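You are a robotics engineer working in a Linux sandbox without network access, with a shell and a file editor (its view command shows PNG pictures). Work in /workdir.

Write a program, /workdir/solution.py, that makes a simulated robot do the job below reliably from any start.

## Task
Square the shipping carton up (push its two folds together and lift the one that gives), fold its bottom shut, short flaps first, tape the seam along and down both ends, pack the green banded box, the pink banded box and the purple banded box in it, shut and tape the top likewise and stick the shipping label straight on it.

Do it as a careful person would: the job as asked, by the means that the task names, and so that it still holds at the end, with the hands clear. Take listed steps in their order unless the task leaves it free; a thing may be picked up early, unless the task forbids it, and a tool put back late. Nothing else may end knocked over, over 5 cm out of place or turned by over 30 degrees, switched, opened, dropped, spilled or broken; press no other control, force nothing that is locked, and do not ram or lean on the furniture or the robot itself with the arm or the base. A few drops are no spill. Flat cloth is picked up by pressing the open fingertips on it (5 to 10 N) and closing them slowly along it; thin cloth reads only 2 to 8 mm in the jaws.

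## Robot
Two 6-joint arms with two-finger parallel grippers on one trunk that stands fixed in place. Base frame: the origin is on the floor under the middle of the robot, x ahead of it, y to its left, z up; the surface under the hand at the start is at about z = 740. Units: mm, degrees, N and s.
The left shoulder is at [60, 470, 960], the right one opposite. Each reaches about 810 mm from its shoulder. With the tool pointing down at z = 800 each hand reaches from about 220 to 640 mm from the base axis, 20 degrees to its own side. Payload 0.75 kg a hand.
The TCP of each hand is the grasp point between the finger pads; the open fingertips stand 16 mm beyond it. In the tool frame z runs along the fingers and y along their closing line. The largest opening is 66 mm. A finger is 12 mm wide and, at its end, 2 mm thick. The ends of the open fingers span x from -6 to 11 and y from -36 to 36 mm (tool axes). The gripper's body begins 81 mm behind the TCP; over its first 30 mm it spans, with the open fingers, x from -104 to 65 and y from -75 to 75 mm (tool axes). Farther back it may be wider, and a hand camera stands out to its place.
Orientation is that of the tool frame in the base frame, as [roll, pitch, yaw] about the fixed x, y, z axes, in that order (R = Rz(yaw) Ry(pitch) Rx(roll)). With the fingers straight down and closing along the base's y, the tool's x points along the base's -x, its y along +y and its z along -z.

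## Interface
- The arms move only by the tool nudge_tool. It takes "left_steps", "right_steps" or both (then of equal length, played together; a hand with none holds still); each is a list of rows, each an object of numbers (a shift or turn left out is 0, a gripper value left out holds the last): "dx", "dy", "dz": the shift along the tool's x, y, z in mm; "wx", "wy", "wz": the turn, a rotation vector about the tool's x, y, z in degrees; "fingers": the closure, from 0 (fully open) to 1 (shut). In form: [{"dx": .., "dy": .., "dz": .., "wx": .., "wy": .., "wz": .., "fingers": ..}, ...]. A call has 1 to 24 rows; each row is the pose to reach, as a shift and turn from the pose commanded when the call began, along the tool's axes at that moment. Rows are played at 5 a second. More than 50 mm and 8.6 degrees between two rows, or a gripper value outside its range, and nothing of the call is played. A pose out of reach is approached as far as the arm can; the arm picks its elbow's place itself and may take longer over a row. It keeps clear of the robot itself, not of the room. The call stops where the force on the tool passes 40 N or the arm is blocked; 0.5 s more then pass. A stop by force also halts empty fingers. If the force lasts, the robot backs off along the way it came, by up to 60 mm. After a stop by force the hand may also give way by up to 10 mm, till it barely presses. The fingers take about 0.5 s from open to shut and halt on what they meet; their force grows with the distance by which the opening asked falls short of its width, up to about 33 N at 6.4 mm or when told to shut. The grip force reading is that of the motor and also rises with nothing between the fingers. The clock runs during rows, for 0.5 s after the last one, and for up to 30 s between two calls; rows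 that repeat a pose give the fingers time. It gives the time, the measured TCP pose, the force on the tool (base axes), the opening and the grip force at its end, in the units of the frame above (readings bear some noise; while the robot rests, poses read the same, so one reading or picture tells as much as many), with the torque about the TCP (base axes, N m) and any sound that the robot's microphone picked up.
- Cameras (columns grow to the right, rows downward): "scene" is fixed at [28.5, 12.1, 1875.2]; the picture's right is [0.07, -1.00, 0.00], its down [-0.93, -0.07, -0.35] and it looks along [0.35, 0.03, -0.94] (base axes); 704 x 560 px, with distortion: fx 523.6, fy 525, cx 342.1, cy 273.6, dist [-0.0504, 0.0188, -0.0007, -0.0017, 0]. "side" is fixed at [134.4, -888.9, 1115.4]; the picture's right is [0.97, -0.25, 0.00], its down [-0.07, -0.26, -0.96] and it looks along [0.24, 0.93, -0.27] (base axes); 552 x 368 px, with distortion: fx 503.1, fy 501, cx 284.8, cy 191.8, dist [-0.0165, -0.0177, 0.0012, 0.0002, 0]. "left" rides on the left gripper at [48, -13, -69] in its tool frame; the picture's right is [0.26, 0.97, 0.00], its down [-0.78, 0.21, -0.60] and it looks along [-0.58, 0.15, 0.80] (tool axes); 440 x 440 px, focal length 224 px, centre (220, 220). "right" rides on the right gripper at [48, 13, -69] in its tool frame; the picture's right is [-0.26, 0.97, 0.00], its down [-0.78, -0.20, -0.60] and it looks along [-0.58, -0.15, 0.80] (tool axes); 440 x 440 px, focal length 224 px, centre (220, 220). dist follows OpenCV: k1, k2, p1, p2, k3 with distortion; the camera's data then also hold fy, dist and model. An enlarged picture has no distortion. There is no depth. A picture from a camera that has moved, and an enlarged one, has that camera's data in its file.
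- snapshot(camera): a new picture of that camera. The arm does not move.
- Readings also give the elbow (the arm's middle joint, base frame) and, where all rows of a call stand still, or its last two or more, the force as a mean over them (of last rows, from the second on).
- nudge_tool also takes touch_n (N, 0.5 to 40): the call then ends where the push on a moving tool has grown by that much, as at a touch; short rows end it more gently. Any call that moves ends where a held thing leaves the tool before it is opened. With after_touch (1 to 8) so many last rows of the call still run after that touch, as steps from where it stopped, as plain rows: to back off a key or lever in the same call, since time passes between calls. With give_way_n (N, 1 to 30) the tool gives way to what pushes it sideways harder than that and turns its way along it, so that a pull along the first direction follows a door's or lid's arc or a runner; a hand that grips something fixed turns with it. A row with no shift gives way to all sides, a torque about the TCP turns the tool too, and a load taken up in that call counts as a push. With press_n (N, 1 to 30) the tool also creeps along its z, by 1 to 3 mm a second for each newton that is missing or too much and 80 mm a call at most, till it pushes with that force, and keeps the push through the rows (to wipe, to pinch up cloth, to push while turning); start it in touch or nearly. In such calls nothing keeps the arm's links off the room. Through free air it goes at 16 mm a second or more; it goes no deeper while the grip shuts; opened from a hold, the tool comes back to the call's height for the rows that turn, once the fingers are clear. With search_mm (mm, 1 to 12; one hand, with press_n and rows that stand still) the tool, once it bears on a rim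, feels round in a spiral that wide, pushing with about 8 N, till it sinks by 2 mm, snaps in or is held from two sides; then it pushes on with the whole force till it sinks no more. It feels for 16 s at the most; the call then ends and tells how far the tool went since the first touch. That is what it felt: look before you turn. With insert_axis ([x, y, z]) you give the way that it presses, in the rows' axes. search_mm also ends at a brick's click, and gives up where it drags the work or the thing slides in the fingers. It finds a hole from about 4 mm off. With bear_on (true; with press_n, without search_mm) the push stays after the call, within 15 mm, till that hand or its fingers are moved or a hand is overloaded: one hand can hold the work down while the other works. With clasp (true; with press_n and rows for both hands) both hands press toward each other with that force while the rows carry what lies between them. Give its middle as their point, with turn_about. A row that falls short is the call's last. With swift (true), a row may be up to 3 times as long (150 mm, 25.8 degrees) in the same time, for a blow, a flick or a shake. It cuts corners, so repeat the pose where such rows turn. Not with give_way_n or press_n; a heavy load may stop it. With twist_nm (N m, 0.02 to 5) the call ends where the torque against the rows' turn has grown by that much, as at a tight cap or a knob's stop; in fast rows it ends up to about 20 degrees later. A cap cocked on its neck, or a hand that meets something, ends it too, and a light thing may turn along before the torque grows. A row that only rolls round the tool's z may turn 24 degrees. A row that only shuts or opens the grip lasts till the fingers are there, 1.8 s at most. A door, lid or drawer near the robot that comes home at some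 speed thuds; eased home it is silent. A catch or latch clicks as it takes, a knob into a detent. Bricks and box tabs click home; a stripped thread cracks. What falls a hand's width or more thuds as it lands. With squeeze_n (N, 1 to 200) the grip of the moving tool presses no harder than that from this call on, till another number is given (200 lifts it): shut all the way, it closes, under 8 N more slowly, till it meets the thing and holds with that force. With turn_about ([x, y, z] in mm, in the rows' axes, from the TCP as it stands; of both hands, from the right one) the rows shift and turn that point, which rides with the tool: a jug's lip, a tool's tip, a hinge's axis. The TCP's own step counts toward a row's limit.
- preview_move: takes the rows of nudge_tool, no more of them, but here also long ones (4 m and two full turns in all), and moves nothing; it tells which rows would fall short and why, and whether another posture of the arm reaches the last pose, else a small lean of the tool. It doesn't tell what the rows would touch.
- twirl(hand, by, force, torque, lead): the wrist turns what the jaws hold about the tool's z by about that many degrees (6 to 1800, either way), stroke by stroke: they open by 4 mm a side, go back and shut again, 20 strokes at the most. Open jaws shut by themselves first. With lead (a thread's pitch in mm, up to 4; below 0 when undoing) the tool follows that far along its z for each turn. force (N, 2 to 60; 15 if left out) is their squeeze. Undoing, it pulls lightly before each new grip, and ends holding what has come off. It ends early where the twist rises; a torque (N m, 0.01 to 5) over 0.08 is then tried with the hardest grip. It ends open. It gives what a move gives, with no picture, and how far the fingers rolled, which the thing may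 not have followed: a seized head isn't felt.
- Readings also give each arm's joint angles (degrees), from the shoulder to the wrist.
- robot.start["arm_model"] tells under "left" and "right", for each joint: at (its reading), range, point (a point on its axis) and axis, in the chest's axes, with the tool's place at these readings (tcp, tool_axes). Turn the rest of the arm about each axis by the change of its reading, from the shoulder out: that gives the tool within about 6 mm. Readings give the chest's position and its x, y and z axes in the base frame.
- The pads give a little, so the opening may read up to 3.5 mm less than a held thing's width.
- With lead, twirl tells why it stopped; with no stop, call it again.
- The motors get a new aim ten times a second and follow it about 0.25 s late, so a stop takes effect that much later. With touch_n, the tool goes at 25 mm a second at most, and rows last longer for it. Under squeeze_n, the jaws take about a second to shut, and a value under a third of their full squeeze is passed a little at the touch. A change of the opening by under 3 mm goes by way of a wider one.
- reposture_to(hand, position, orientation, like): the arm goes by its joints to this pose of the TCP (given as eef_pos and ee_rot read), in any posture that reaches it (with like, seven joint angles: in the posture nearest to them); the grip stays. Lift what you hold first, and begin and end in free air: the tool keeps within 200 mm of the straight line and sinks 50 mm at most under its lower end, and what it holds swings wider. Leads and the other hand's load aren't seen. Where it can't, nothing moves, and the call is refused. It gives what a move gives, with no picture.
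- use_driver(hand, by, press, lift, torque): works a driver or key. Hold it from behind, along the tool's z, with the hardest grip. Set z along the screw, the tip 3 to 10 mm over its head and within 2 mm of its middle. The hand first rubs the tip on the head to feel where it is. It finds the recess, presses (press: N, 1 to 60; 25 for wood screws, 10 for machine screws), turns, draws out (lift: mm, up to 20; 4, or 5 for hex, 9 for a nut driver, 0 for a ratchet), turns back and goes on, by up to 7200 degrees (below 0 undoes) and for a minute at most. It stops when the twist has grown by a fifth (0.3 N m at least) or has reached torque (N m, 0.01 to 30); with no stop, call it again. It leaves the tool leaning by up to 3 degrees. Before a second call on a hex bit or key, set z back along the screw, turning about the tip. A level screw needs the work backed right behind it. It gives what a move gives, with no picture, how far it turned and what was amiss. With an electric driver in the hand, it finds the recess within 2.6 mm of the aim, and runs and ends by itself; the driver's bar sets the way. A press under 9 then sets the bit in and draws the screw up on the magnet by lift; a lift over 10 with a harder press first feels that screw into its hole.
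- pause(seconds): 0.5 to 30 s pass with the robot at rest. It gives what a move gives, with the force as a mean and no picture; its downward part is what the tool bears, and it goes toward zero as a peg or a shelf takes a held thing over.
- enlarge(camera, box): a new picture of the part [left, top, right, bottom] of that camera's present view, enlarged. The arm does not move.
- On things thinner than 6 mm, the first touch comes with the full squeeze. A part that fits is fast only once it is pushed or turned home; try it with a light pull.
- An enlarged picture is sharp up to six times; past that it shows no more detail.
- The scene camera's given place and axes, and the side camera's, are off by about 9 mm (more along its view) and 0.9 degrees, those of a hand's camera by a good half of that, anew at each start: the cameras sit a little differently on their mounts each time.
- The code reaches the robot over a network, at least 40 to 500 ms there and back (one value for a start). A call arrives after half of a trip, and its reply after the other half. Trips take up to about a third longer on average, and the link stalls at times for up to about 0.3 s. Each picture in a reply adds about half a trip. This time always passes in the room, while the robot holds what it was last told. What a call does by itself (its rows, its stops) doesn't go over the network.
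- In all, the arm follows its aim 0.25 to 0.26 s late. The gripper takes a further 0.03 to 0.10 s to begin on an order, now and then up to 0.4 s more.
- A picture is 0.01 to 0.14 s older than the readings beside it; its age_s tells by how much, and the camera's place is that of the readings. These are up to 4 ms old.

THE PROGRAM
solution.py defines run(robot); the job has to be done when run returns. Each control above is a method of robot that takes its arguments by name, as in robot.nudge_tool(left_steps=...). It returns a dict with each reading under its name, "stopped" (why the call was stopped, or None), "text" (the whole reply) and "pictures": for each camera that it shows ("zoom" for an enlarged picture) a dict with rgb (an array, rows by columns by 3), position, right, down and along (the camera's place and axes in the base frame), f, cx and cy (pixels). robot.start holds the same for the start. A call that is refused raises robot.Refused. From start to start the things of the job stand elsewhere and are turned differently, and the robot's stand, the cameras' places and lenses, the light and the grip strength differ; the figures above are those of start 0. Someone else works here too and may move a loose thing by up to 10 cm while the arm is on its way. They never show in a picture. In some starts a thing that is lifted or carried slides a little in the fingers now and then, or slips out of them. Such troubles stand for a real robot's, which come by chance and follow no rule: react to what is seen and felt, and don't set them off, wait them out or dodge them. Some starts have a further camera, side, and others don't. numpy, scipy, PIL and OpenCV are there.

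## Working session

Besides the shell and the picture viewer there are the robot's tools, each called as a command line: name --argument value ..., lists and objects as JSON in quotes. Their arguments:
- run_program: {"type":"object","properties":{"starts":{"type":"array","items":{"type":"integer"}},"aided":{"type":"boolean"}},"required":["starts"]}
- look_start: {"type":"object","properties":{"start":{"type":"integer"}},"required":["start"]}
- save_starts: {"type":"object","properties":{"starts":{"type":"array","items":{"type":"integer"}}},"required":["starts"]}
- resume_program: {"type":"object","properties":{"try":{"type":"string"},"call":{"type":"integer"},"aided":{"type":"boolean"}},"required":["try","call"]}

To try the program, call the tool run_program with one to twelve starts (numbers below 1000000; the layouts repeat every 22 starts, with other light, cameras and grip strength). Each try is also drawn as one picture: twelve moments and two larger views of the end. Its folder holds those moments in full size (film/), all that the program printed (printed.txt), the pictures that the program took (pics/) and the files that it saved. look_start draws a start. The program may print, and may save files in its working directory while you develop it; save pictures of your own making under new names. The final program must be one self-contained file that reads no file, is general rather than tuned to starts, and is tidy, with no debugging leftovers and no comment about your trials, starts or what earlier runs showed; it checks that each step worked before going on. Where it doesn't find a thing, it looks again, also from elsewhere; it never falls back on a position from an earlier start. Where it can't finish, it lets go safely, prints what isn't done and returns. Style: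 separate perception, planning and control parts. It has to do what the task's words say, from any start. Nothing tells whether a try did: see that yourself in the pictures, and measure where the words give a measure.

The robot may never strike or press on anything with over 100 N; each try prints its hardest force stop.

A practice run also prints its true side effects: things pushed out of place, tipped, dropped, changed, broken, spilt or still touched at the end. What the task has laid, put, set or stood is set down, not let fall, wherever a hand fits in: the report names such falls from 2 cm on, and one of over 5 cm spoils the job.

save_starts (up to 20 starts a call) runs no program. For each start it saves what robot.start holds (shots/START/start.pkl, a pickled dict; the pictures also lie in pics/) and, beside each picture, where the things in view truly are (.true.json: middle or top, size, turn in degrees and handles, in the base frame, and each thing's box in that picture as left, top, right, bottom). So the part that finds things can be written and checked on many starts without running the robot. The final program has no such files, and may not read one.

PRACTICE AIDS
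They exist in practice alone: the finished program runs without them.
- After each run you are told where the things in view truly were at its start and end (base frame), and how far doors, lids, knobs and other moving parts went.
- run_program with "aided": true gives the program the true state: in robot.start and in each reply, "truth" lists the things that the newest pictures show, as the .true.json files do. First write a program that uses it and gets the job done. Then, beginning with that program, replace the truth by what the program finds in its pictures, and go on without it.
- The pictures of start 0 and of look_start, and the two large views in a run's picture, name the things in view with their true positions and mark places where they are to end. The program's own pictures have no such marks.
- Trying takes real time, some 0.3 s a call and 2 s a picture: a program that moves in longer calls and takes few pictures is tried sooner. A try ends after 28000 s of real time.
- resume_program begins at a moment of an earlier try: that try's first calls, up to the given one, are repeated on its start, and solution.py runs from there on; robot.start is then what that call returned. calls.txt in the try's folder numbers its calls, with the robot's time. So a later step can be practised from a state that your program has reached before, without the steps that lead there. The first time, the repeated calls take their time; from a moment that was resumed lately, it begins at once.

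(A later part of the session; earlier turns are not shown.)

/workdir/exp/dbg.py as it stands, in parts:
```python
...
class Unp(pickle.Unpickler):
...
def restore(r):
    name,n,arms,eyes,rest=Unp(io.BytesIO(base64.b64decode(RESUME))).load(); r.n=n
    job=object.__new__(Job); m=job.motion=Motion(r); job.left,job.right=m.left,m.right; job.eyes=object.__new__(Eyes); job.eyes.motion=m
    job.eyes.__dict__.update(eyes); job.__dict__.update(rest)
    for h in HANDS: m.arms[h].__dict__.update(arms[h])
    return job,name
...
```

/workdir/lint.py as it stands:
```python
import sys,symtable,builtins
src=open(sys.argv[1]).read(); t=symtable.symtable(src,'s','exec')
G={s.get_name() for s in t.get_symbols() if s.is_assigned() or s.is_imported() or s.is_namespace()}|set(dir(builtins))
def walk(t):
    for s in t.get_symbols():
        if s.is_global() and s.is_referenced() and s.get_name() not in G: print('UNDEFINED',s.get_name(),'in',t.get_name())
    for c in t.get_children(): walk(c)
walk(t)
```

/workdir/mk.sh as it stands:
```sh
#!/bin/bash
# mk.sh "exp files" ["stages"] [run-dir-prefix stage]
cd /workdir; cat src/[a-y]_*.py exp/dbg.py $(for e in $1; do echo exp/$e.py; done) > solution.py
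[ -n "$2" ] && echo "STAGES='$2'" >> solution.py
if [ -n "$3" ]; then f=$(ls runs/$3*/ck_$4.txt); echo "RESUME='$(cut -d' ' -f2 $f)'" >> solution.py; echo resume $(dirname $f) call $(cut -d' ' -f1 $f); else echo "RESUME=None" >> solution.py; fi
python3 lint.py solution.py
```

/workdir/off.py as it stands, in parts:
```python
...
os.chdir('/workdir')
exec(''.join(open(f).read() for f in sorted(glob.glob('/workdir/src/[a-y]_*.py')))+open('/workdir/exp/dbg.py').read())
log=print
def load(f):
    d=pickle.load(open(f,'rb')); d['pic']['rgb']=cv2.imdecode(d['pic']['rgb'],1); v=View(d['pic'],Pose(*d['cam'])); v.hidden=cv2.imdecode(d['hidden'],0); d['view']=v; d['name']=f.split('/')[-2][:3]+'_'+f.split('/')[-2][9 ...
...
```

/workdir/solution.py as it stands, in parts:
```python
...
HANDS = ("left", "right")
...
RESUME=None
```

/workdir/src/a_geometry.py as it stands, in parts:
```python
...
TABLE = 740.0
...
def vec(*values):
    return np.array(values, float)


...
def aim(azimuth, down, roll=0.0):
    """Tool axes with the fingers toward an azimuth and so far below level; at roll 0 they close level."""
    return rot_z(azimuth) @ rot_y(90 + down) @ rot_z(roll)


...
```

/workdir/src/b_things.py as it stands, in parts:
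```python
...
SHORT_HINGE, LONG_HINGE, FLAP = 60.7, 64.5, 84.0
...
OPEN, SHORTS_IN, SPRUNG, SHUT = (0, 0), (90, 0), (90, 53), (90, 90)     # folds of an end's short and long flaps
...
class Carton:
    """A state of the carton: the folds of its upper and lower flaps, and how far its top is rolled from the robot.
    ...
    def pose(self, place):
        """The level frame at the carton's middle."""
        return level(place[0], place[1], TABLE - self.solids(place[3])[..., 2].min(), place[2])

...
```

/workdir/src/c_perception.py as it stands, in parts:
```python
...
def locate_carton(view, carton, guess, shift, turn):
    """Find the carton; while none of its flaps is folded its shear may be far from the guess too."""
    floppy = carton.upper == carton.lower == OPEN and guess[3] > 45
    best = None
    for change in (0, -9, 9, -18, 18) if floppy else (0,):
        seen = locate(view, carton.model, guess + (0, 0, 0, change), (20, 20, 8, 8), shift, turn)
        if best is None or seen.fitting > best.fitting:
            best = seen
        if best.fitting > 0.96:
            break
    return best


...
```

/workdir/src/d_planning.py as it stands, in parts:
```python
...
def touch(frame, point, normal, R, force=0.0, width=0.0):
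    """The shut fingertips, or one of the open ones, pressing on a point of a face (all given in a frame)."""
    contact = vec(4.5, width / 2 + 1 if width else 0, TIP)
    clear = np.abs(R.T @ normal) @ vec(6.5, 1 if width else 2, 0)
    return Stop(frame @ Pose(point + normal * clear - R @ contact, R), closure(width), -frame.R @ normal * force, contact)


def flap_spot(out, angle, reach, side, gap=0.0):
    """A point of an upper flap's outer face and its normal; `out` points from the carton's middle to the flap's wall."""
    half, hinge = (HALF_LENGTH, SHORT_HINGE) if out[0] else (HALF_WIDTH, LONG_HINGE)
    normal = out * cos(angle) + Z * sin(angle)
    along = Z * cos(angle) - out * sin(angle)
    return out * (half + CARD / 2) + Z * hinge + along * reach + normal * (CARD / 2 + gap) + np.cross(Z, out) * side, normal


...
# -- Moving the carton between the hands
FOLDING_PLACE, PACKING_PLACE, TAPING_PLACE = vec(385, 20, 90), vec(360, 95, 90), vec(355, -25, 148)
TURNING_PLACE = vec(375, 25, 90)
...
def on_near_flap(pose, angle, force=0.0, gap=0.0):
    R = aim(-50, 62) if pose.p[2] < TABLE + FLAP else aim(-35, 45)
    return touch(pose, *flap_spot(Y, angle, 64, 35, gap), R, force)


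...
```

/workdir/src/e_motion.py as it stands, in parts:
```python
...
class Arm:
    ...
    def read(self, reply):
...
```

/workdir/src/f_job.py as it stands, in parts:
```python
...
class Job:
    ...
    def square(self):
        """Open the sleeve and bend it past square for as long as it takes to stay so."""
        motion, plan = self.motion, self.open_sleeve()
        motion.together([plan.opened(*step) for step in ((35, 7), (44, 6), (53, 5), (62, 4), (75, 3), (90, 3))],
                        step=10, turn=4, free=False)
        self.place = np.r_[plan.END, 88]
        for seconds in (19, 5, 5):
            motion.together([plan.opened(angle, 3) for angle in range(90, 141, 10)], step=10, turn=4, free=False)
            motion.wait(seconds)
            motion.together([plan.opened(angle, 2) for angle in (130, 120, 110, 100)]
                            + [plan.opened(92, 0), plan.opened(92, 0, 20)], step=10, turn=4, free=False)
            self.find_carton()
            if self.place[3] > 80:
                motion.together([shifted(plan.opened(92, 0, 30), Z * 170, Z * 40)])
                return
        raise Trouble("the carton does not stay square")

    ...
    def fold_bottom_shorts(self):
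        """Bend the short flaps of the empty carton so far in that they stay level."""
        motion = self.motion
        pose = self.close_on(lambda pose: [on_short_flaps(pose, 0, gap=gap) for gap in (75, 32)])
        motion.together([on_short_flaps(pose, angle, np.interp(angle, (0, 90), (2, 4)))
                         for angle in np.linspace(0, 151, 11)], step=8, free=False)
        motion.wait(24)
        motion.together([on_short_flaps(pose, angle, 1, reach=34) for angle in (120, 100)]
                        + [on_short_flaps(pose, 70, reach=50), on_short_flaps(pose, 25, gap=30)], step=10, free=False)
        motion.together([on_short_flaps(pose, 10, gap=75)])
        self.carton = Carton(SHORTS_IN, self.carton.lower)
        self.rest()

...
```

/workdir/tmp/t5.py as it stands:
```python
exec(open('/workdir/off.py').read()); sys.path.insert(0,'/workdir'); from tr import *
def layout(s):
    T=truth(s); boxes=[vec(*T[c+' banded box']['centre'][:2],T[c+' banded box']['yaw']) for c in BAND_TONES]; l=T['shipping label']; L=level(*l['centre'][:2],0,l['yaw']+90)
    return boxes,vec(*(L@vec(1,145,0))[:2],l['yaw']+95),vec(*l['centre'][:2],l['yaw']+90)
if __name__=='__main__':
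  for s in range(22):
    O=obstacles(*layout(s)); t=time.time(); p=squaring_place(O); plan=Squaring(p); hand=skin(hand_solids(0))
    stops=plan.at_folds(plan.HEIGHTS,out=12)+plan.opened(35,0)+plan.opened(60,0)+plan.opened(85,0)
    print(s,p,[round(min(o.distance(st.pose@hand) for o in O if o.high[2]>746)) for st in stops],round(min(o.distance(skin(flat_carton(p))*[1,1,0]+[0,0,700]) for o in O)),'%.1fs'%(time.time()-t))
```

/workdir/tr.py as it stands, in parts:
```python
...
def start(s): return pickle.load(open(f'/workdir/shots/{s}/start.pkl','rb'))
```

View /workdir/tmp/v.png

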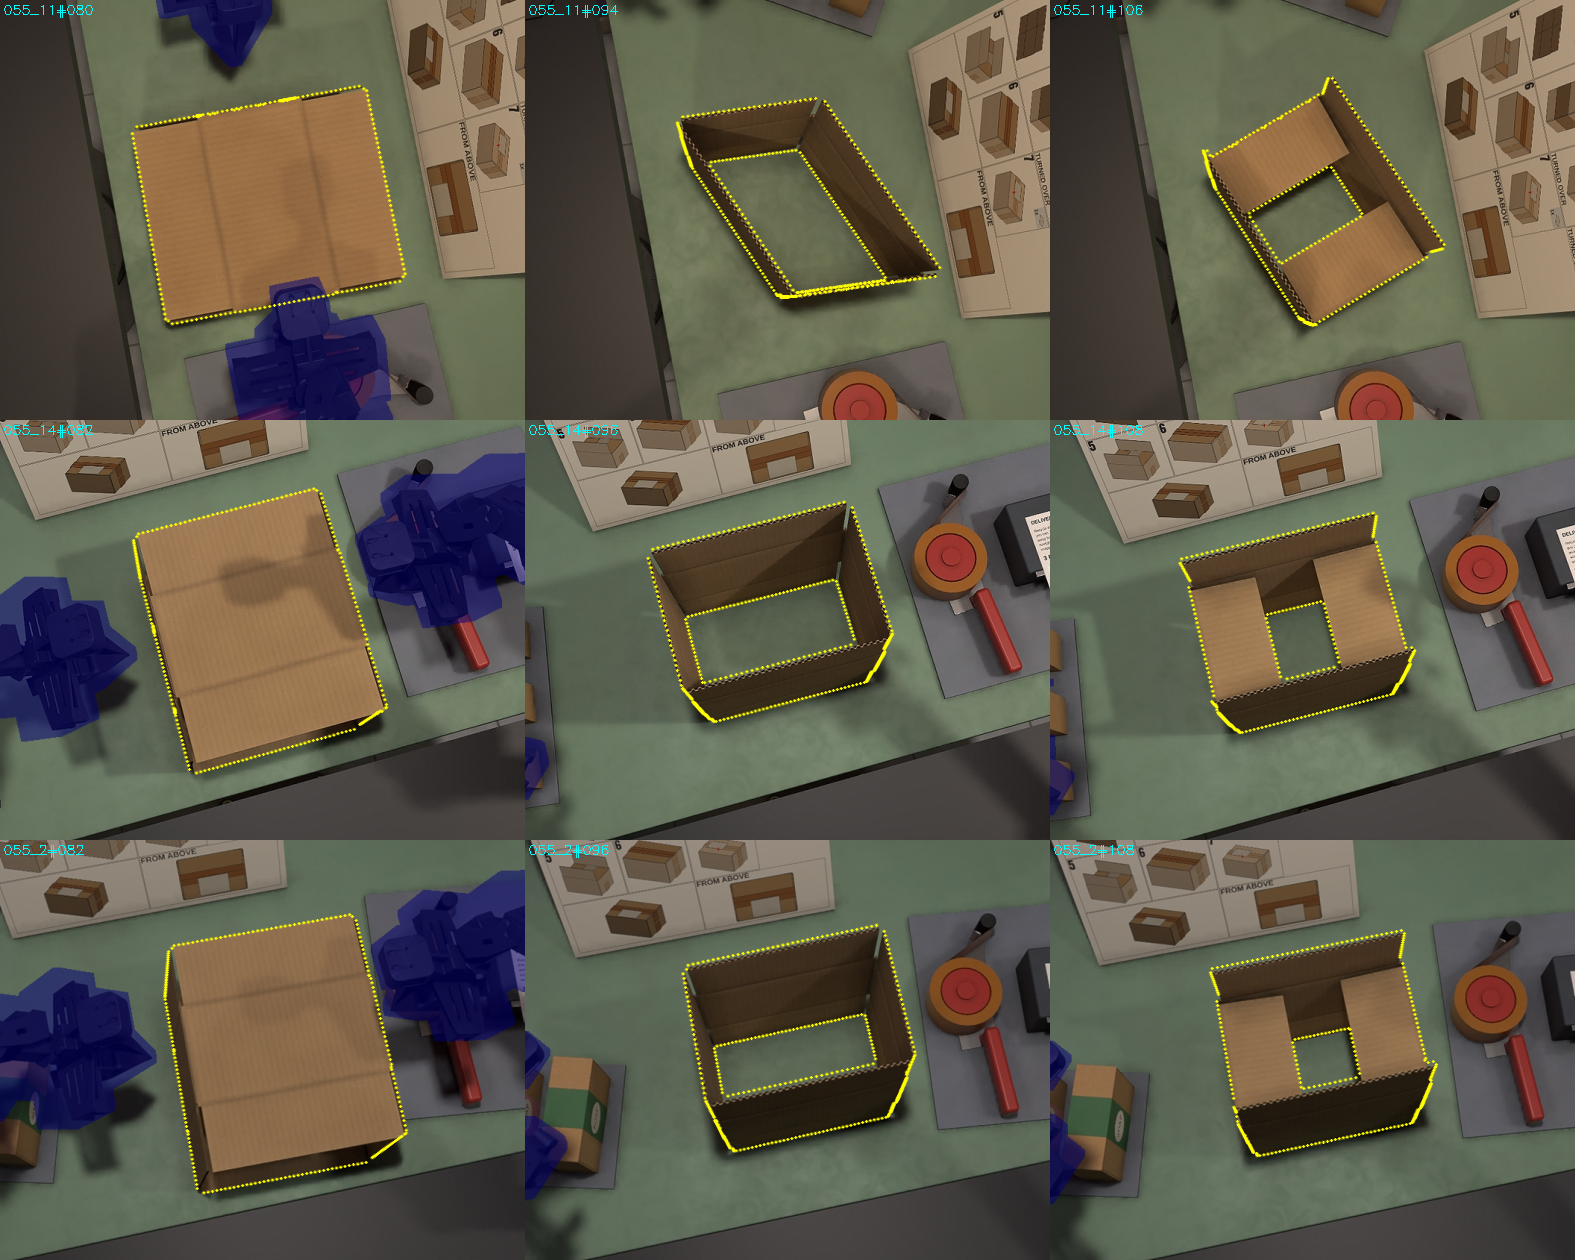

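```bash
cd /workdir && python3 - <<'E'
import re
def sub(f,a,b,n=1):
    s=open(f).read(); assert s.count(a)>=1,(f,a); open(f,'w').write(s.replace(a,b) if n==0 else s.replace(a,b,n))
sub('src/d_planning.py','''    R = aim(-50, 62) if pose.p[2] < TABLE + FLAP else aim(-35, 45)
    return touch(pose, *flap_spot(Y, angle, 64, 35, gap), R, force)
''','''    """On the empty carton it is right opposite the other hand, as the carton would spin between them otherwise."""
    side, R = (35, aim(-50, 62)) if pose.p[2] < TABLE + FLAP else (-42, aim(-35, 45))
    return touch(pose, *flap_spot(Y, angle, 64, side, gap), R, force)
''')
sub('src/d_planning.py','FOLDING_PLACE, PACKING_PLACE, TAPING_PLACE = vec(385, 20, 90)','FOLDING_PLACE, PACKING_PLACE, TAPING_PLACE = vec(368, 20, 90)')
sub('src/c_perception.py','for change in (0, -9, 9, -18, 18) if floppy else (0,):','for change in (0, -9, -18, 9, 18) if floppy else (0,):')
sub('src/c_perception.py','if best.fitting > 0.96:','if best.fitting > 0.93:')
sub('src/f_job.py','self.place = np.r_[plan.END, 88]\n        for seconds in (19, 5, 5):','for seconds in (22, 8, 8):\n            self.place = np.r_[plan.END, 82]')
sub('src/f_job.py','if self.place[3] > 80:','if self.place[3] > 78:')
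sub('src/f_job.py','self.carton = Carton(SHORTS_IN, self.carton.lower)\n','self.carton, self.place[3] = Carton(SHORTS_IN, self.carton.lower), 90\n')
E
cat > sub.py <<'E'
def sub(f,a,b,n=1):
    f='/workdir/src/'+[x for x in __import__('os').listdir('/workdir/src') if x.startswith(f)][0] if len(f)==1 else f
    s=open(f).read(); assert s.count(a)>=1,(f,a); assert n==0 or s.count(a)==1,('many',a); open(f,'w').write(s.replace(a,b))
E
cat dry.py; OMP_NUM_THREADS=1 N=8 python3 dry.py 0 2 9 11 14 20 | cut -c1-200 | tail -30; ./mk.sh ""
```

```text
# offline reach / clearance check of the whole job for the 22 layouts:  python3 dry.py [layouts] 
exec(open('/workdir/tmp/t5.py').read().split("if __name__")[0])
from scipy.spatial import cKDTree
log=lambda *a:None
def dense(solids,n=3):
    o=[]
    for s in solids:
        for t in np.linspace(0,.5,n): o.append((s[:,None]*t+s[None]*(1-t)).reshape(-1,3))
    return np.unique((np.vstack(o)/4).round(),axis=0)*4 if False else np.unique(np.vstack(o).round(),axis=0)
HS={}
def hand_pts(w):
    w=round(w/6)*6
    if w not in HS: HS[w]=dense(hand_solids(w),2)
    return HS[w]
def boxdist(P,c):
    o=c[0]; A=np.array([c[4]-o,c[2]-o,c[1]-o]); L=np.linalg.norm(A,axis=1); l=(P-o)@(A/L[:,None]).T; b=np.maximum(-l,l-L)
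    return (np.linalg.norm(np.maximum(b,0),axis=1)+np.minimum(b.max(1),0)).min()
class Fake:
    Refused=Exception
    def __init__(s,st): s.start=st
def dry(s,stages):
    st=start(s); T=truth(s); T2={k.replace('shipping ','').replace('carton ',''):v for k,v in T.items()}; K,_=true_box(T2); b,g,l=layout(s)
    if 'red tape gun' in T: g=vec(*T['red tape gun']['centre'][:2],T['red tape gun']['yaw'])
    job=Job(Fake(st)); m=job.motion; job.place=vec(*K.p[:2],heading(K.R[:,0]),2); job.boxes=dict(zip(BAND_TONES,b)); job.gun,job.label=g,l
    there=dict(job.boxes); worst={}; held=[None]; n=[0]
    def note(k,v,lim):
        k=(NOW[0],k)
        if v<lim and v<worst.get(k,(1e9,))[0]: worst[k]=(v,sys._getframe(2).f_back and line())
    def line():
        f=sys._getframe()
        while f and not (f.f_locals.get('self') is job and f.f_code.co_name not in('rest','close_on','home_in')): f=f.f_back
        return SRC[f.f_lineno-1].strip()[:60] if f else ''
    def play(rows,free):
        plans={h:m.arms[h].commands(r,free) for h,r in rows.items()}; n[0]+=1
        O=obstacles(there.values(),g,l)
        if held[0]=='gun' or NOW[0].startswith(('take_gun','put_gun')): O=O[:2*len(there)]+O[-2:]
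        C=job.carton.model(job.place) if free else []
        for k in range(len(next(iter(rows.values())))):
            for h in rows:
                a=m.arms[h]; q=plans[h][k][0]; a.angles=q.copy(); a.goal_angles=q; a.aim=rows[h][k]; a.way=plans[h][k][1]
                if a.aim.fingers is not None: a.width=66*(1-a.aim.fingers)
                note(h[0]+' margin',joint_margin(q),5); note(h[0]+' q5',abs(q[4]),13); note(h[0]+' slack',606-np.linalg.norm(arm_points(h,q)[1]-SHOULDER[h]),25)
            P={h:m.arms[h].pose@hand_pts(m.arms[h].width) for h in HANDS}
            F={}
            for h in HANDS:
                e,w,R=arm_points(h,m.arms[h].angles); F[h]=np.vstack([np.linspace(e,w,8),np.linspace(w,w+90*R[:,2],3)])
            note('hands',cKDTree(P['left']).query(P['right'])[0].min(),12)
            note('arms',min(cKDTree(np.vstack([P[h],F[h]])).query(F[o])[0].min() for h,o in(HANDS,HANDS[::-1])),75)
            for h in rows:
                Q=P[h]
                if held[0]=='gun' and h=='right' and job.gun_grip is not None:
                    G=m.right.pose@job.gun_grip.inverse(); Gp=G@np.vstack([dense(GUN_SOLIDS[:1],2),GUN_SOLIDS[1],drum(ROLLER,13,(4,54))]); Q=np.vstack([Q,Gp]) if free else Q
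                    note('gun-left',cKDTree(P['left']).query(Gp)[0].min(),10)
                if held[0] in BAND_TONES and h=='left' and free: Q=np.vstack([Q,m.left.pose@held[1]@dense([block((-73,73),(-28,28),(0,108))],3)])
                for i,o in enumerate(O): note(h[0]+' obst%d'%(i-len(O)),min(o.distance(Q),o.distance(F[h])-35),5 if o.high[2]>746 else 0)
                if len(C): note(h[0]+' carton',min(min(boxdist(Q,c),boxdist(F[h],c)-35) for c in C),6)
                note(h[0]+' wall',620-Q[:,1].max(),0); note(h[0]+' table',Q[:,2].min()-TABLE,-1)
            if NOW[0]=='lay_out' and not free and m.left.tip[2]<755:
                d=m.left.tip-m.right.tip; fp=level(*(m.left.tip+m.right.tip)[:2]/2,745,heading(d))@np.vstack([block(np.linspace(-204,204,25),(-149,149),(0,)),block((-204,204),np.linspace(-149,149,21),(0,))])
                for i,o in enumerate(O[:-1]): note('drag obst%d'%(i-len(O)),o.distance(fp*[1,1,0]),2)
        return True
    m.play=play; m.settle=lambda *a:None; m.wait=lambda s:None
    def grip(h,f):
        a=m.arms[h]; a.width=66*(1-f); held[0]=None
        if f==1 and 'gun' in NOW[0]: a.width=22; held[0]='gun'
        if f==1 and 'pack' in NOW[0]: a.width=54; held[:]=[cur[0],BOX_GRIP.inverse()]
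        return a.width
    m.grip=grip; cur=[None]; pb=job.pack_box
    def pack_box(c,slot): cur[0]=c; del there[c]; pb(c,slot)
    job.pack_box=pack_box
    def find():
        if job.place[3]>80: job.place[3]=90
        return job.carton.pose(job.place)
    job.find_carton=find; job.eyes.hand=job.eyes.scene=lambda *a:None
    def home(h,num,vp,find): m.travel(**{h:vp(num)}); return num
    job.home_in=home; rf=job.raise_fold
    def raise_fold(plan,w): m.together([plan.at_folds(w,9),plan.at_folds(w,0),plan.at_folds(w,0,12,70)],step=10,free=False); return 'open'
    job.raise_fold=raise_fold; NOW[0]='start'; m.travel(0,**REST); m.travel(0,**TUCKED); m.travel(0,**REST)
    for f in stages:
        NOW[0]=f
        try: getattr(job,f.rstrip('23'))()
        except Trouble as e: worst[(f,'TROUBLE '+str(e))]=(0,''); break
    return worst
SRC=''.join(open(f).read() for f in sorted(glob.glob('/workdir/src/[a-y]_*.py'))).split('\n')
def one(s): return dry(s,ALL.split()[2:int(os.environ.get('N',99))])
if __name__=='__main__':
    import multiprocessing as mp
    L=[int(a) for a in sys.argv[1:]] or range(22); A={}
    for s,w in zip(L,mp.Pool(2).map(one,L)):
        for k,v in w.items(): A.setdefault(k,[]).append((round(v[0]),s,v[1]))
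    order=['start']+ALL.split()
    for k in sorted(A,key=lambda k:(order.index(k[0]),k[1])): v=sorted(A[k]); print(*k,'n%d'%len(v),' '.join('%d@%d'%x[:2] for x in v[:4]),'|',v[0][2])
start r slack n3 6@14 13@9 20@0 | 
lay_out drag obst-2 n3 -4@11 -4@20 2@0 | met = motion.bear(**named(on_flat(self.place, 7))).values()
lay_out drag obst-5 n1 -2@11 | met = motion.bear(**named(on_flat(self.place, 7))).values()
lay_out drag obst-6 n1 1@11 | met = motion.bear(**named(on_flat(self.place, 7))).values()
lay_out drag obst-9 n1 -1@20 | motion.together([shifted(pair, *met) for pair in dragging(se
square l obst-11 n1 -2@20 | met = motion.bear(**named(plan.beside_folds(8)))
square l obst-13 n1 0@2 | met = motion.bear(**named(plan.beside_folds(8)))
square r obst-2 n3 -7@2 -7@20 -2@9 | met = motion.bear(**named(plan.beside_folds(8)))
square r obst-4 n3 1@20 4@2 4@9 | outcome = self.raise_fold(plan, wanted)
square r obst-6 n1 2@20 | outcome = self.raise_fold(plan, wanted)
square r obst-7 n3 0@20 4@2 4@9 | met = motion.bear(**named(plan.beside_folds(8)))
fold_bottom_longs l carton n6 5@0 5@2 5@9 5@11 | motion.together([shifted(clear, along * 150 + Z * 30, along 
fold_bottom_longs r carton n6 5@0 5@2 5@9 5@11 | motion.together([shifted(clear, along * 150 + Z * 30, along 
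```

```bash
cd /workdir && cat > mk.sh <<'E'
#!/bin/bash
# mk.sh "exp files" ["stages"] [run-dir-glob stage]... : several checkpoints may be embedded
cd /workdir; cat src/[a-y]_*.py exp/dbg.py $(for e in $1; do echo exp/$e.py; done) > solution.py
[ -n "$2" ] && echo "STAGES='$2'" >> solution.py
echo "RESUME=[]" >> solution.py; shift; shift
while [ -n "$1" ]; do for f in $(ls runs/$1*/ck_$2.txt); do echo "RESUME+=['$(cut -d' ' -f2 $f)']" >> solution.py; echo resume $(dirname $f) call $(cut -d' ' -f1 $f); done; shift; shift; done
python3 lint.py solution.py
E
python3 - <<'E'
from sub import sub
sub('exp/dbg.py',"name,n,arms,eyes,rest=Unp(io.BytesIO(base64.b64decode(RESUME))).load(); r.n=n","name,n,arms,eyes,rest=min((Unp(io.BytesIO(base64.b64decode(c))).load() for c in RESUME),key=lambda c:sum(np.abs(c[2][h]['reading'].p-r.start[h+'_eef_pos']).sum() for h in HANDS)); r.n=n")
E
./mk.sh ""
```

```text
(no output)
```

run_program --starts '[14,2,11,5]' --aided true

```text
start 14: the program ran to its end; ended at 487 s after 217 calls; force stops 1, the hardest at 40 N; side effects: parcel left top is still touched; picture: runs/056_start14/film.png
truly, at the start (base frame, mm): shipping carton middle [378.0, 113.0, 742.0], turned -90.0 degrees; green banded box middle [517.0, 448.0, 800.0], turned 81.0 degrees; shipping carton inside top [319.0, 113.0, 826.0], turned -90.0 degrees; pink banded box middle [418.0, 461.0, 800.0], turned 83.0 degrees; purple banded box middle [319.0, 473.0, 800.0], turned 85.0 degrees; shipping label middle [413.0, -417.0, 821.0], turned -90.0 degrees; shipping carton back bottom flap middle [271.0, -52.0, 751.0], turned to 0.0 degrees (shut 90.0, open 0.0); shipping carton back wall middle [378.0, -52.0, 751.0], turned to 178.0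 degrees (shut 90.0, open 0.0); shipping carton right bottom flap middle [275.0, -90.0, 745.0], turned to -0.0 degrees (shut 90.0, open 0.0); shipping carton front bottom flap middle [271.0, 113.0, 742.0], turned to 0.0 degrees (shut 90.0, open 0.0); goods board middle [418.0, 461.0, 743.0], turned 83.0 degrees; shipping carton left bottom flap middle [275.0, 151.0, 749.0], turned to 0.0 degrees (shut 90.0, open 0.0); shipping carton right wall middle [378.0, -90.0, 745.0], turned to 2.0 degrees (shut 90.0, open 0.0); shipping carton left wall middle [378.0, 150.0, 749.0], turned to 2.0 degrees (shut 90.0, open 0.0); shipping carton back top flap middle [485.0, -52.0, 751.0], turned to 0.0 degrees (shut 90.0, open 0.0); shipping carton front top flap middle [485.0, 113.0, 742.0], turned to 0.0 degrees (shut 90.0, open 0.0)
truly, at the end (base frame, mm): shipping carton middle [439.0, 91.0, 806.0], turned -88.0 degrees; green banded box middle [517.0, 448.0, 800.0], turned 81.0 degrees; shipping carton inside top [355.0, 88.0, 748.0], turned -88.0 degrees; pink banded box middle [418.0, 461.0, 800.0], turned 83.0 degrees; purple banded box middle [319.0, 473.0, 800.0], turned 85.0 degrees; shipping label middle [413.0, -417.0, 821.0], turned -90.0 degrees; shipping carton right top flap middle [359.0, -30.0, 909.0], turned to 0.0 degrees (shut 90.0, open 0.0); shipping carton left top flap middle [351.0, 214.0, 909.0], turned to -0.0 degrees (shut 90.0, open 0.0); shipping carton left wall middle [351.0, 213.0, 806.0], turned to 92.2 degrees (shut 90.0, open 0.0); shipping carton right wall middle [358.0, -30.0, 806.0], turned to 92.2 degrees (shut 90.0, open 0.0); shipping carton left bottom flap middle [351.0, 172.0, 747.0], turned to 92.0 degrees (shut 90.0, open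 0.0); shipping carton right bottom flap middle [359.0, 12.0, 746.0], turned to 89.9 degrees (shut 90.0, open 0.0); shipping carton front top flap middle [439.0, 91.0, 913.0], turned to 0.1 degrees (shut 90.0, open 0.0); shipping carton back top flap middle [271.0, 92.0, 913.0], turned to 0.9 degrees (shut 90.0, open 0.0); shipping carton back wall middle [270.0, 92.0, 806.0], turned to 87.8 degrees (shut 90.0, open 0.0); shipping carton front bottom flap middle [397.0, 90.0, 742.0], turned to 90.2 degrees (shut 90.0, open 0.0)
truly, parts that move: shipping carton back bottom flap turns from 90 (shut) to 0 (open) degrees: 0 at the start, 0 to 90.5 on the way, 90.1 at the end; shipping carton back wall turns from 90 (shut) to 0 (open) degrees: 178 at the start, 45 to 178 on the way, 87.8 at the end; shipping carton right bottom flap turns from 90 (shut) to 0 (open) degrees: -0 at the start, -0 to 151.7 on the way, 89.9 at the end; shipping carton front bottom flap turns from 90 (shut) to 0 (open) degrees: 0 at the start, 0 to 90.4 on the way, 90.2 at the end; shipping carton left bottom flap turns from 90 (shut) to 0 (open) degrees: 0 at the start, 0 to 157.5 on the way, 92 at the end; shipping carton right wall turns from 90 (shut) to 0 (open) degrees: 2 at the start, 2 to 135 on the way, 92.2 at the end; shipping carton left wall turns from 90 (shut) to 0 (open) degrees: 2 at the start, 2 to 135 on the way, 92.2 at the end; shipping carton back top flap turns from 90 (shut) to 0 (open) degrees: 0 at the start, 0 to 2.2 on the way, 0.9 at the end
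TROUBLE in flip the robot stopped (stopped in row 4 (left hand): the force on the tool passed its limit at 40 N (the readings are from after the stop); the commanded pose is now the measured one)

start 2: the program ran to its end; ended at 501 s after 207 calls; force stops 1, the hardest at 46 N; side effects: parcel right is still touched; parcel left is still touched; picture: runs/056_start2/film.png
truly, at the start (base frame, mm): shipping carton middle [350.0, 129.0, 742.0], turned -85.0 degrees; green banded box middle [384.0, 347.0, 800.0], turned -16.0 degrees; shipping carton inside top [292.0, 124.0, 826.0], turned -85.0 degrees; pink banded box middle [408.0, 444.0, 800.0], turned -14.0 degrees; purple banded box middle [432.0, 541.0, 800.0], turned -12.0 degrees; shipping label middle [402.0, -398.0, 821.0], turned -96.0 degrees; label feeder middle [427.0, -401.0, 783.0], turned -96.0 degrees; goods board middle [408.0, 444.0, 743.0], turned -14.0 degrees; tape gun board middle [424.0, -330.0, 743.0], turned -96.0 degrees; red tape gun middle [416.0, -256.0, 775.0], turned -1.0 degrees; shipping carton left top flap middle [449.0, 176.0, 749.0], turned to 0.0 degrees (shut 90.0, open 0.0); shipping carton left wall middle [347.0, 167.0, 749.0], turned to 2.0 degrees (shut 90.0, open 0.0); shipping carton front top flap middle [456.0, 139.0, 742.0], turned to 0.0 degrees (shut 90.0, open 0.0); shipping carton left bottom flap middle [245.0, 158.0, 749.0], turned to 0.0 degrees (shut 90.0, open 0.0)
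truly, at the end (base frame, mm): shipping carton middle [440.0, 94.0, 806.0], turned -92.0 degrees; green banded box middle [384.0, 347.0, 800.0], turned -16.0 degrees; shipping carton inside top [356.0, 97.0, 748.0], turned -92.0 degrees; pink banded box middle [408.0, 444.0, 800.0], turned -14.0 degrees; purple banded box middle [432.0, 541.0, 800.0], turned -12.0 degrees; shipping label middle [402.0, -398.0, 821.0], turned -96.0 degrees; shipping carton left top flap middle [361.0, 216.0, 909.0], turned to 0.0 degrees (shut 90.0, open 0.0); shipping carton right top flap middle [351.0, -28.0, 909.0], turned to 0.0 degrees (shut 90.0, open 0.0); shipping carton left wall middle [361.0, 216.0, 806.0], turned to 87.7 degrees (shut 90.0, open 0.0); shipping carton right wall middle [351.0, -28.0, 806.0], turned to 87.7 degrees (shut 90.0, open 0.0); shipping carton left bottom flap middle [361.0, 174.0, 746.0], turned to 90.4 degrees (shut 90.0, open 0.0); shipping carton right bottom flap middle [351.0, 14.0, 746.0], turned to 91.2 degrees (shut 90.0, open 0.0); shipping carton front top flap middle [440.0, 94.0, 913.0], turned to 0.0 degrees (shut 90.0, open 0.0); shipping carton back top flap middle [272.0, 94.0, 913.0], turned to 1.0 degrees (shut 90.0, open 0.0); shipping carton back wall middle [272.0, 94.0, 806.0], turned to 92.3 degrees (shut 90.0, open 0.0); shipping carton front bottom flap middle [398.0, 96.0, 742.0], turned to 90.1 degrees (shut 90.0, open 0.0)
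truly, parts that move: shipping carton left top flap turns from 90 (shut) to 0 (open) degrees: 0 at the start, 0 to 0 on the way, 0 at the end; shipping carton left wall turns from 90 (shut) to 0 (open) degrees: 2 at the start, 2 to 135 on the way, 87.7 at the end; shipping carton front top flap turns from 90 (shut) to 0 (open) degrees: 0 at the start, -0.6 to 2.8 on the way, 0 at the end; shipping carton left bottom flap turns from 90 (shut) to 0 (open) degrees: 0 at the start, 0 to 154.7 on the way, 90.4 at the end; shipping carton front bottom flap turns from 90 (shut) to 0 (open) degrees: 0 at the start, -1.5 to 90.5 on the way, 90.1 at the end; shipping carton right bottom flap turns from 90 (shut) to 0 (open) degrees: -0 at the start, -0 to 156.3 on the way, 91.2 at the end; shipping carton back wall turns from 90 (shut) to 0 (open) degrees: 178 at the start, 45 to 178 on the way, 92.3 at the end; shipping carton back top flap turns from 90 (shut) to 0 (open) degrees: 0 at the start, 0 to 2.3 on the way, 1 at the end
TROUBLE in flip the robot stopped (stopped in row 3 (left hand): the force on the tool passed its limit at 46 N (the readings are from after the stop); the commanded pose is now the measured one)

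start 11: the program ran to its end; ended at 145 s after 81 calls; force stops 1, the hardest at 40 N; side effects: parcel back is still touched; parcel left is still touched; picture: runs/056_start11/film.png
truly, at the start (base frame, mm): shipping carton middle [438.0, 74.0, 742.0], turned -87.0 degrees; green banded box middle [592.0, 386.0, 800.0], turned 57.0 degrees; shipping carton inside top [379.0, 71.0, 826.0], turned -87.0 degrees; pink banded box middle [506.0, 438.0, 800.0], turned 59.0 degrees; purple banded box middle [420.0, 489.0, 800.0], turned 61.0 degrees; shipping label middle [413.0, -422.0, 821.0], turned -88.0 degrees; shipping carton back bottom flap middle [340.0, -97.0, 752.0], turned to 0.0 degrees (shut 90.0, open 0.0); shipping carton front bottom flap middle [331.0, 68.0, 742.0], turned to 0.0 degrees (shut 90.0, open 0.0); shipping carton left bottom flap middle [333.0, 106.0, 749.0], turned to 0.0 degrees (shut 90.0, open 0.0); shipping carton right bottom flap middle [346.0, -134.0, 745.0], turned to 0.0 degrees (shut 90.0, open 0.0); shipping carton back wall middle [447.0, -91.0, 752.0], turned to 178.0 degrees (shut 90.0, open 0.0); shipping carton left wall middle [435.0, 111.0, 749.0], turned to 2.0 degrees (shut 90.0, open 0.0); goods board middle [506.0, 438.0, 743.0], turned 59.0 degrees; shipping carton back top flap middle [553.0, -85.0, 752.0], turned to 0.0 degrees (shut 90.0, open 0.0); shipping carton front top flap middle [544.0, 80.0, 742.0], turned to 0.0 degrees (shut 90.0, open 0.0); shipping carton left top flap middle [538.0, 117.0, 749.0], turned to 0.0 degrees (shut 90.0, open 0.0)
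truly, at the end (base frame, mm): shipping carton middle [370.0, 144.0, 745.0], turned -90.0 degrees; green banded box middle [592.0, 386.0, 800.0], turned 57.0 degrees; shipping carton inside top [311.0, 147.0, 830.0], turned -90.0 degrees; pink banded box middle [506.0, 438.0, 800.0], turned 59.0 degrees; purple banded box middle [420.0, 489.0, 800.0], turned 61.0 degrees; shipping label middle [413.0, -422.0, 821.0], turned -88.0 degrees; shipping carton left wall middle [370.0, 196.0, 790.0], turned to 31.4 degrees (shut 90.0, open 0.0); shipping carton right wall middle [369.0, -46.0, 794.0], turned to 31.4 degrees (shut 90.0, open 0.0); shipping carton left top flap middle [473.0, 196.0, 790.0], turned to 0.0 degrees (shut 90.0, open 0.0); shipping carton back wall middle [369.0, 6.0, 839.0], turned to 148.6 degrees (shut 90.0, open 0.0); shipping carton left bottom flap middle [267.0, 197.0, 790.0], turned to 0.0 degrees (shut 90.0, open 0.0); shipping carton right bottom flap middle [266.0, -45.0, 794.0], turned to 0.2 degrees (shut 90.0, open 0.0); shipping carton right top flap middle [472.0, -46.0, 794.0], turned to -0.0 degrees (shut 90.0, open 0.0); shipping carton front top flap middle [476.0, 144.0, 745.0], turned to 0.1 degrees (shut 90.0, open 0.0); shipping carton front bottom flap middle [263.0, 145.0, 745.0], turned to 0.1 degrees (shut 90.0, open 0.0); shipping carton back bottom flap middle [263.0, 7.0, 839.0], turned to 0.0 degrees (shut 90.0, open 0.0)
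truly, parts that move: shipping carton back bottom flap turns from 90 (shut) to 0 (open) degrees: 0 at the start, 0 to 0 on the way, 0 at the end; shipping carton front bottom flap turns from 90 (shut) to 0 (open) degrees: 0 at the start, 0 to 0.1 on the way, 0.1 at the end; shipping carton left bottom flap turns from 90 (shut) to 0 (open) degrees: 0 at the start, 0 to 0 on the way, 0 at the end; shipping carton right bottom flap turns from 90 (shut) to 0 (open) degrees: 0 at the start, 0 to 0.2 on the way, 0.2 at the end; shipping carton back wall turns from 90 (shut) to 0 (open) degrees: 178 at the start, 148.6 to 178 on the way, 148.6 at the end; shipping carton left wall turns from 90 (shut) to 0 (open) degrees: 2 at the start, 2 to 31.5 on the way, 31.4 at the end; shipping carton back top flap turns from 90 (shut) to 0 (open) degrees: 0 at the start, 0 to 0 on the way, 0 at the end; shipping carton front top flap turns from 90 (shut) to 0 (open) degrees: 0 at the start, 0 to 0.1 on the way, 0.1 at the end
TROUBLE in square the robot stopped (stopped in row 4 (right hand): the force on the tool passed its limit at 40 N (the readings are from after the stop); the commanded pose is now the measured one)

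start 5: the program ran to its end; ended at 140 s after 73 calls; force stops 0; side effects: none; picture: runs/056_start5/film.png
truly, at the start (base frame, mm): shipping carton middle [441.0, 99.0, 742.0], turned -87.0 degrees; green banded box middle [397.0, 390.0, 800.0], turned -65.0 degrees; shipping carton inside top [383.0, 95.0, 826.0], turned -87.0 degrees; pink banded box middle [486.0, 435.0, 800.0], turned -63.0 degrees; purple banded box middle [575.0, 480.0, 800.0], turned -61.0 degrees; shipping label middle [399.0, -405.0, 821.0], turned -88.0 degrees; shipping carton back bottom flap middle [344.0, -72.0, 751.0], turned to 0.0 degrees (shut 90.0, open 0.0); shipping carton front bottom flap middle [335.0, 93.0, 742.0], turned to 0.0 degrees (shut 90.0, open 0.0); shipping carton right bottom flap middle [350.0, -109.0, 745.0], turned to -0.0 degrees (shut 90.0, open 0.0); shipping carton left bottom flap middle [336.0, 130.0, 749.0], turned to 0.0 degrees (shut 90.0, open 0.0); shipping carton back wall middle [451.0, -66.0, 751.0], turned to 178.0 degrees (shut 90.0, open 0.0); shipping carton left wall middle [439.0, 136.0, 749.0], turned to 2.0 degrees (shut 90.0, open 0.0); goods board middle [486.0, 435.0, 743.0], turned -63.0 degrees; red tape gun middle [393.0, -263.0, 775.0], turned 7.0 degrees; shipping carton back top flap middle [557.0, -60.0, 751.0], turned to 0.0 degrees (shut 90.0, open 0.0); shipping carton front top flap middle [547.0, 105.0, 742.0], turned to 0.0 degrees (shut 90.0, open 0.0)
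truly, at the end (base frame, mm): shipping carton middle [412.0, 123.0, 742.0], turned -73.0 degrees; green banded box middle [397.0, 390.0, 800.0], turned -65.0 degrees; shipping carton inside top [356.0, 106.0, 826.0], turned -73.0 degrees; pink banded box middle [486.0, 435.0, 800.0], turned -63.0 degrees; purple banded box middle [575.0, 480.0, 800.0], turned -61.0 degrees; shipping label middle [399.0, -405.0, 821.0], turned -88.0 degrees; shipping carton left wall middle [401.0, 159.0, 749.0], turned to 2.0 degrees (shut 90.0, open 0.0); shipping carton right wall middle [471.0, -71.0, 745.0], turned to 2.0 degrees (shut 90.0, open 0.0); shipping carton left bottom flap middle [303.0, 129.0, 749.0], turned to 0.1 degrees (shut 90.0, open 0.0); shipping carton left top flap middle [499.0, 189.0, 748.0], turned to 0.2 degrees (shut 90.0, open 0.0); shipping carton back wall middle [460.0, -35.0, 751.0], turned to 178.0 degrees (shut 90.0, open 0.0); red tape gun middle [393.0, -263.0, 775.0], turned 7.0 degrees; shipping carton front bottom flap middle [310.0, 92.0, 742.0], turned to -0.1 degrees (shut 90.0, open 0.0); shipping carton front top flap middle [514.0, 154.0, 742.0], turned to 0.2 degrees (shut 90.0, open 0.0); shipping carton right top flap middle [570.0, -41.0, 745.0], turned to -0.0 degrees (shut 90.0, open 0.0); shipping carton right bottom flap middle [373.0, -101.0, 745.0], turned to 0.0 degrees (shut 90.0, open 0.0)
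truly, parts that move: shipping carton back bottom flap turns from 90 (shut) to 0 (open) degrees: 0 at the start, 0 to 0 on the way, 0 at the end; shipping carton front bottom flap turns from 90 (shut) to 0 (open) degrees: 0 at the start, -0.1 to 0.1 on the way, -0.1 at the end; shipping carton right bottom flap turns from 90 (shut) to 0 (open) degrees: -0 at the start, -0 to -0 on the way, 0 at the end; shipping carton left bottom flap turns from 90 (shut) to 0 (open) degrees: 0 at the start, 0 to 0.1 on the way, 0.1 at the end; shipping carton back wall turns from 90 (shut) to 0 (open) degrees: 178 at the start, 177.9 to 178 on the way, 178 at the end; shipping carton left wall turns from 90 (shut) to 0 (open) degrees: 2 at the start, 2 to 2.1 on the way, 2 at the end; shipping carton back top flap turns from 90 (shut) to 0 (open) degrees: 0 at the start, 0 to 0 on the way, 0 at the end; shipping carton front top flap turns from 90 (shut) to 0 (open) degrees: 0 at the start, 0 to 0.2 on the way, 0.2 at the end
TROUBLE in square the robot stopped (stopped in row 4 (right hand): the arm was blocked (hand on something outside); the commanded pose is now the measured one)
```

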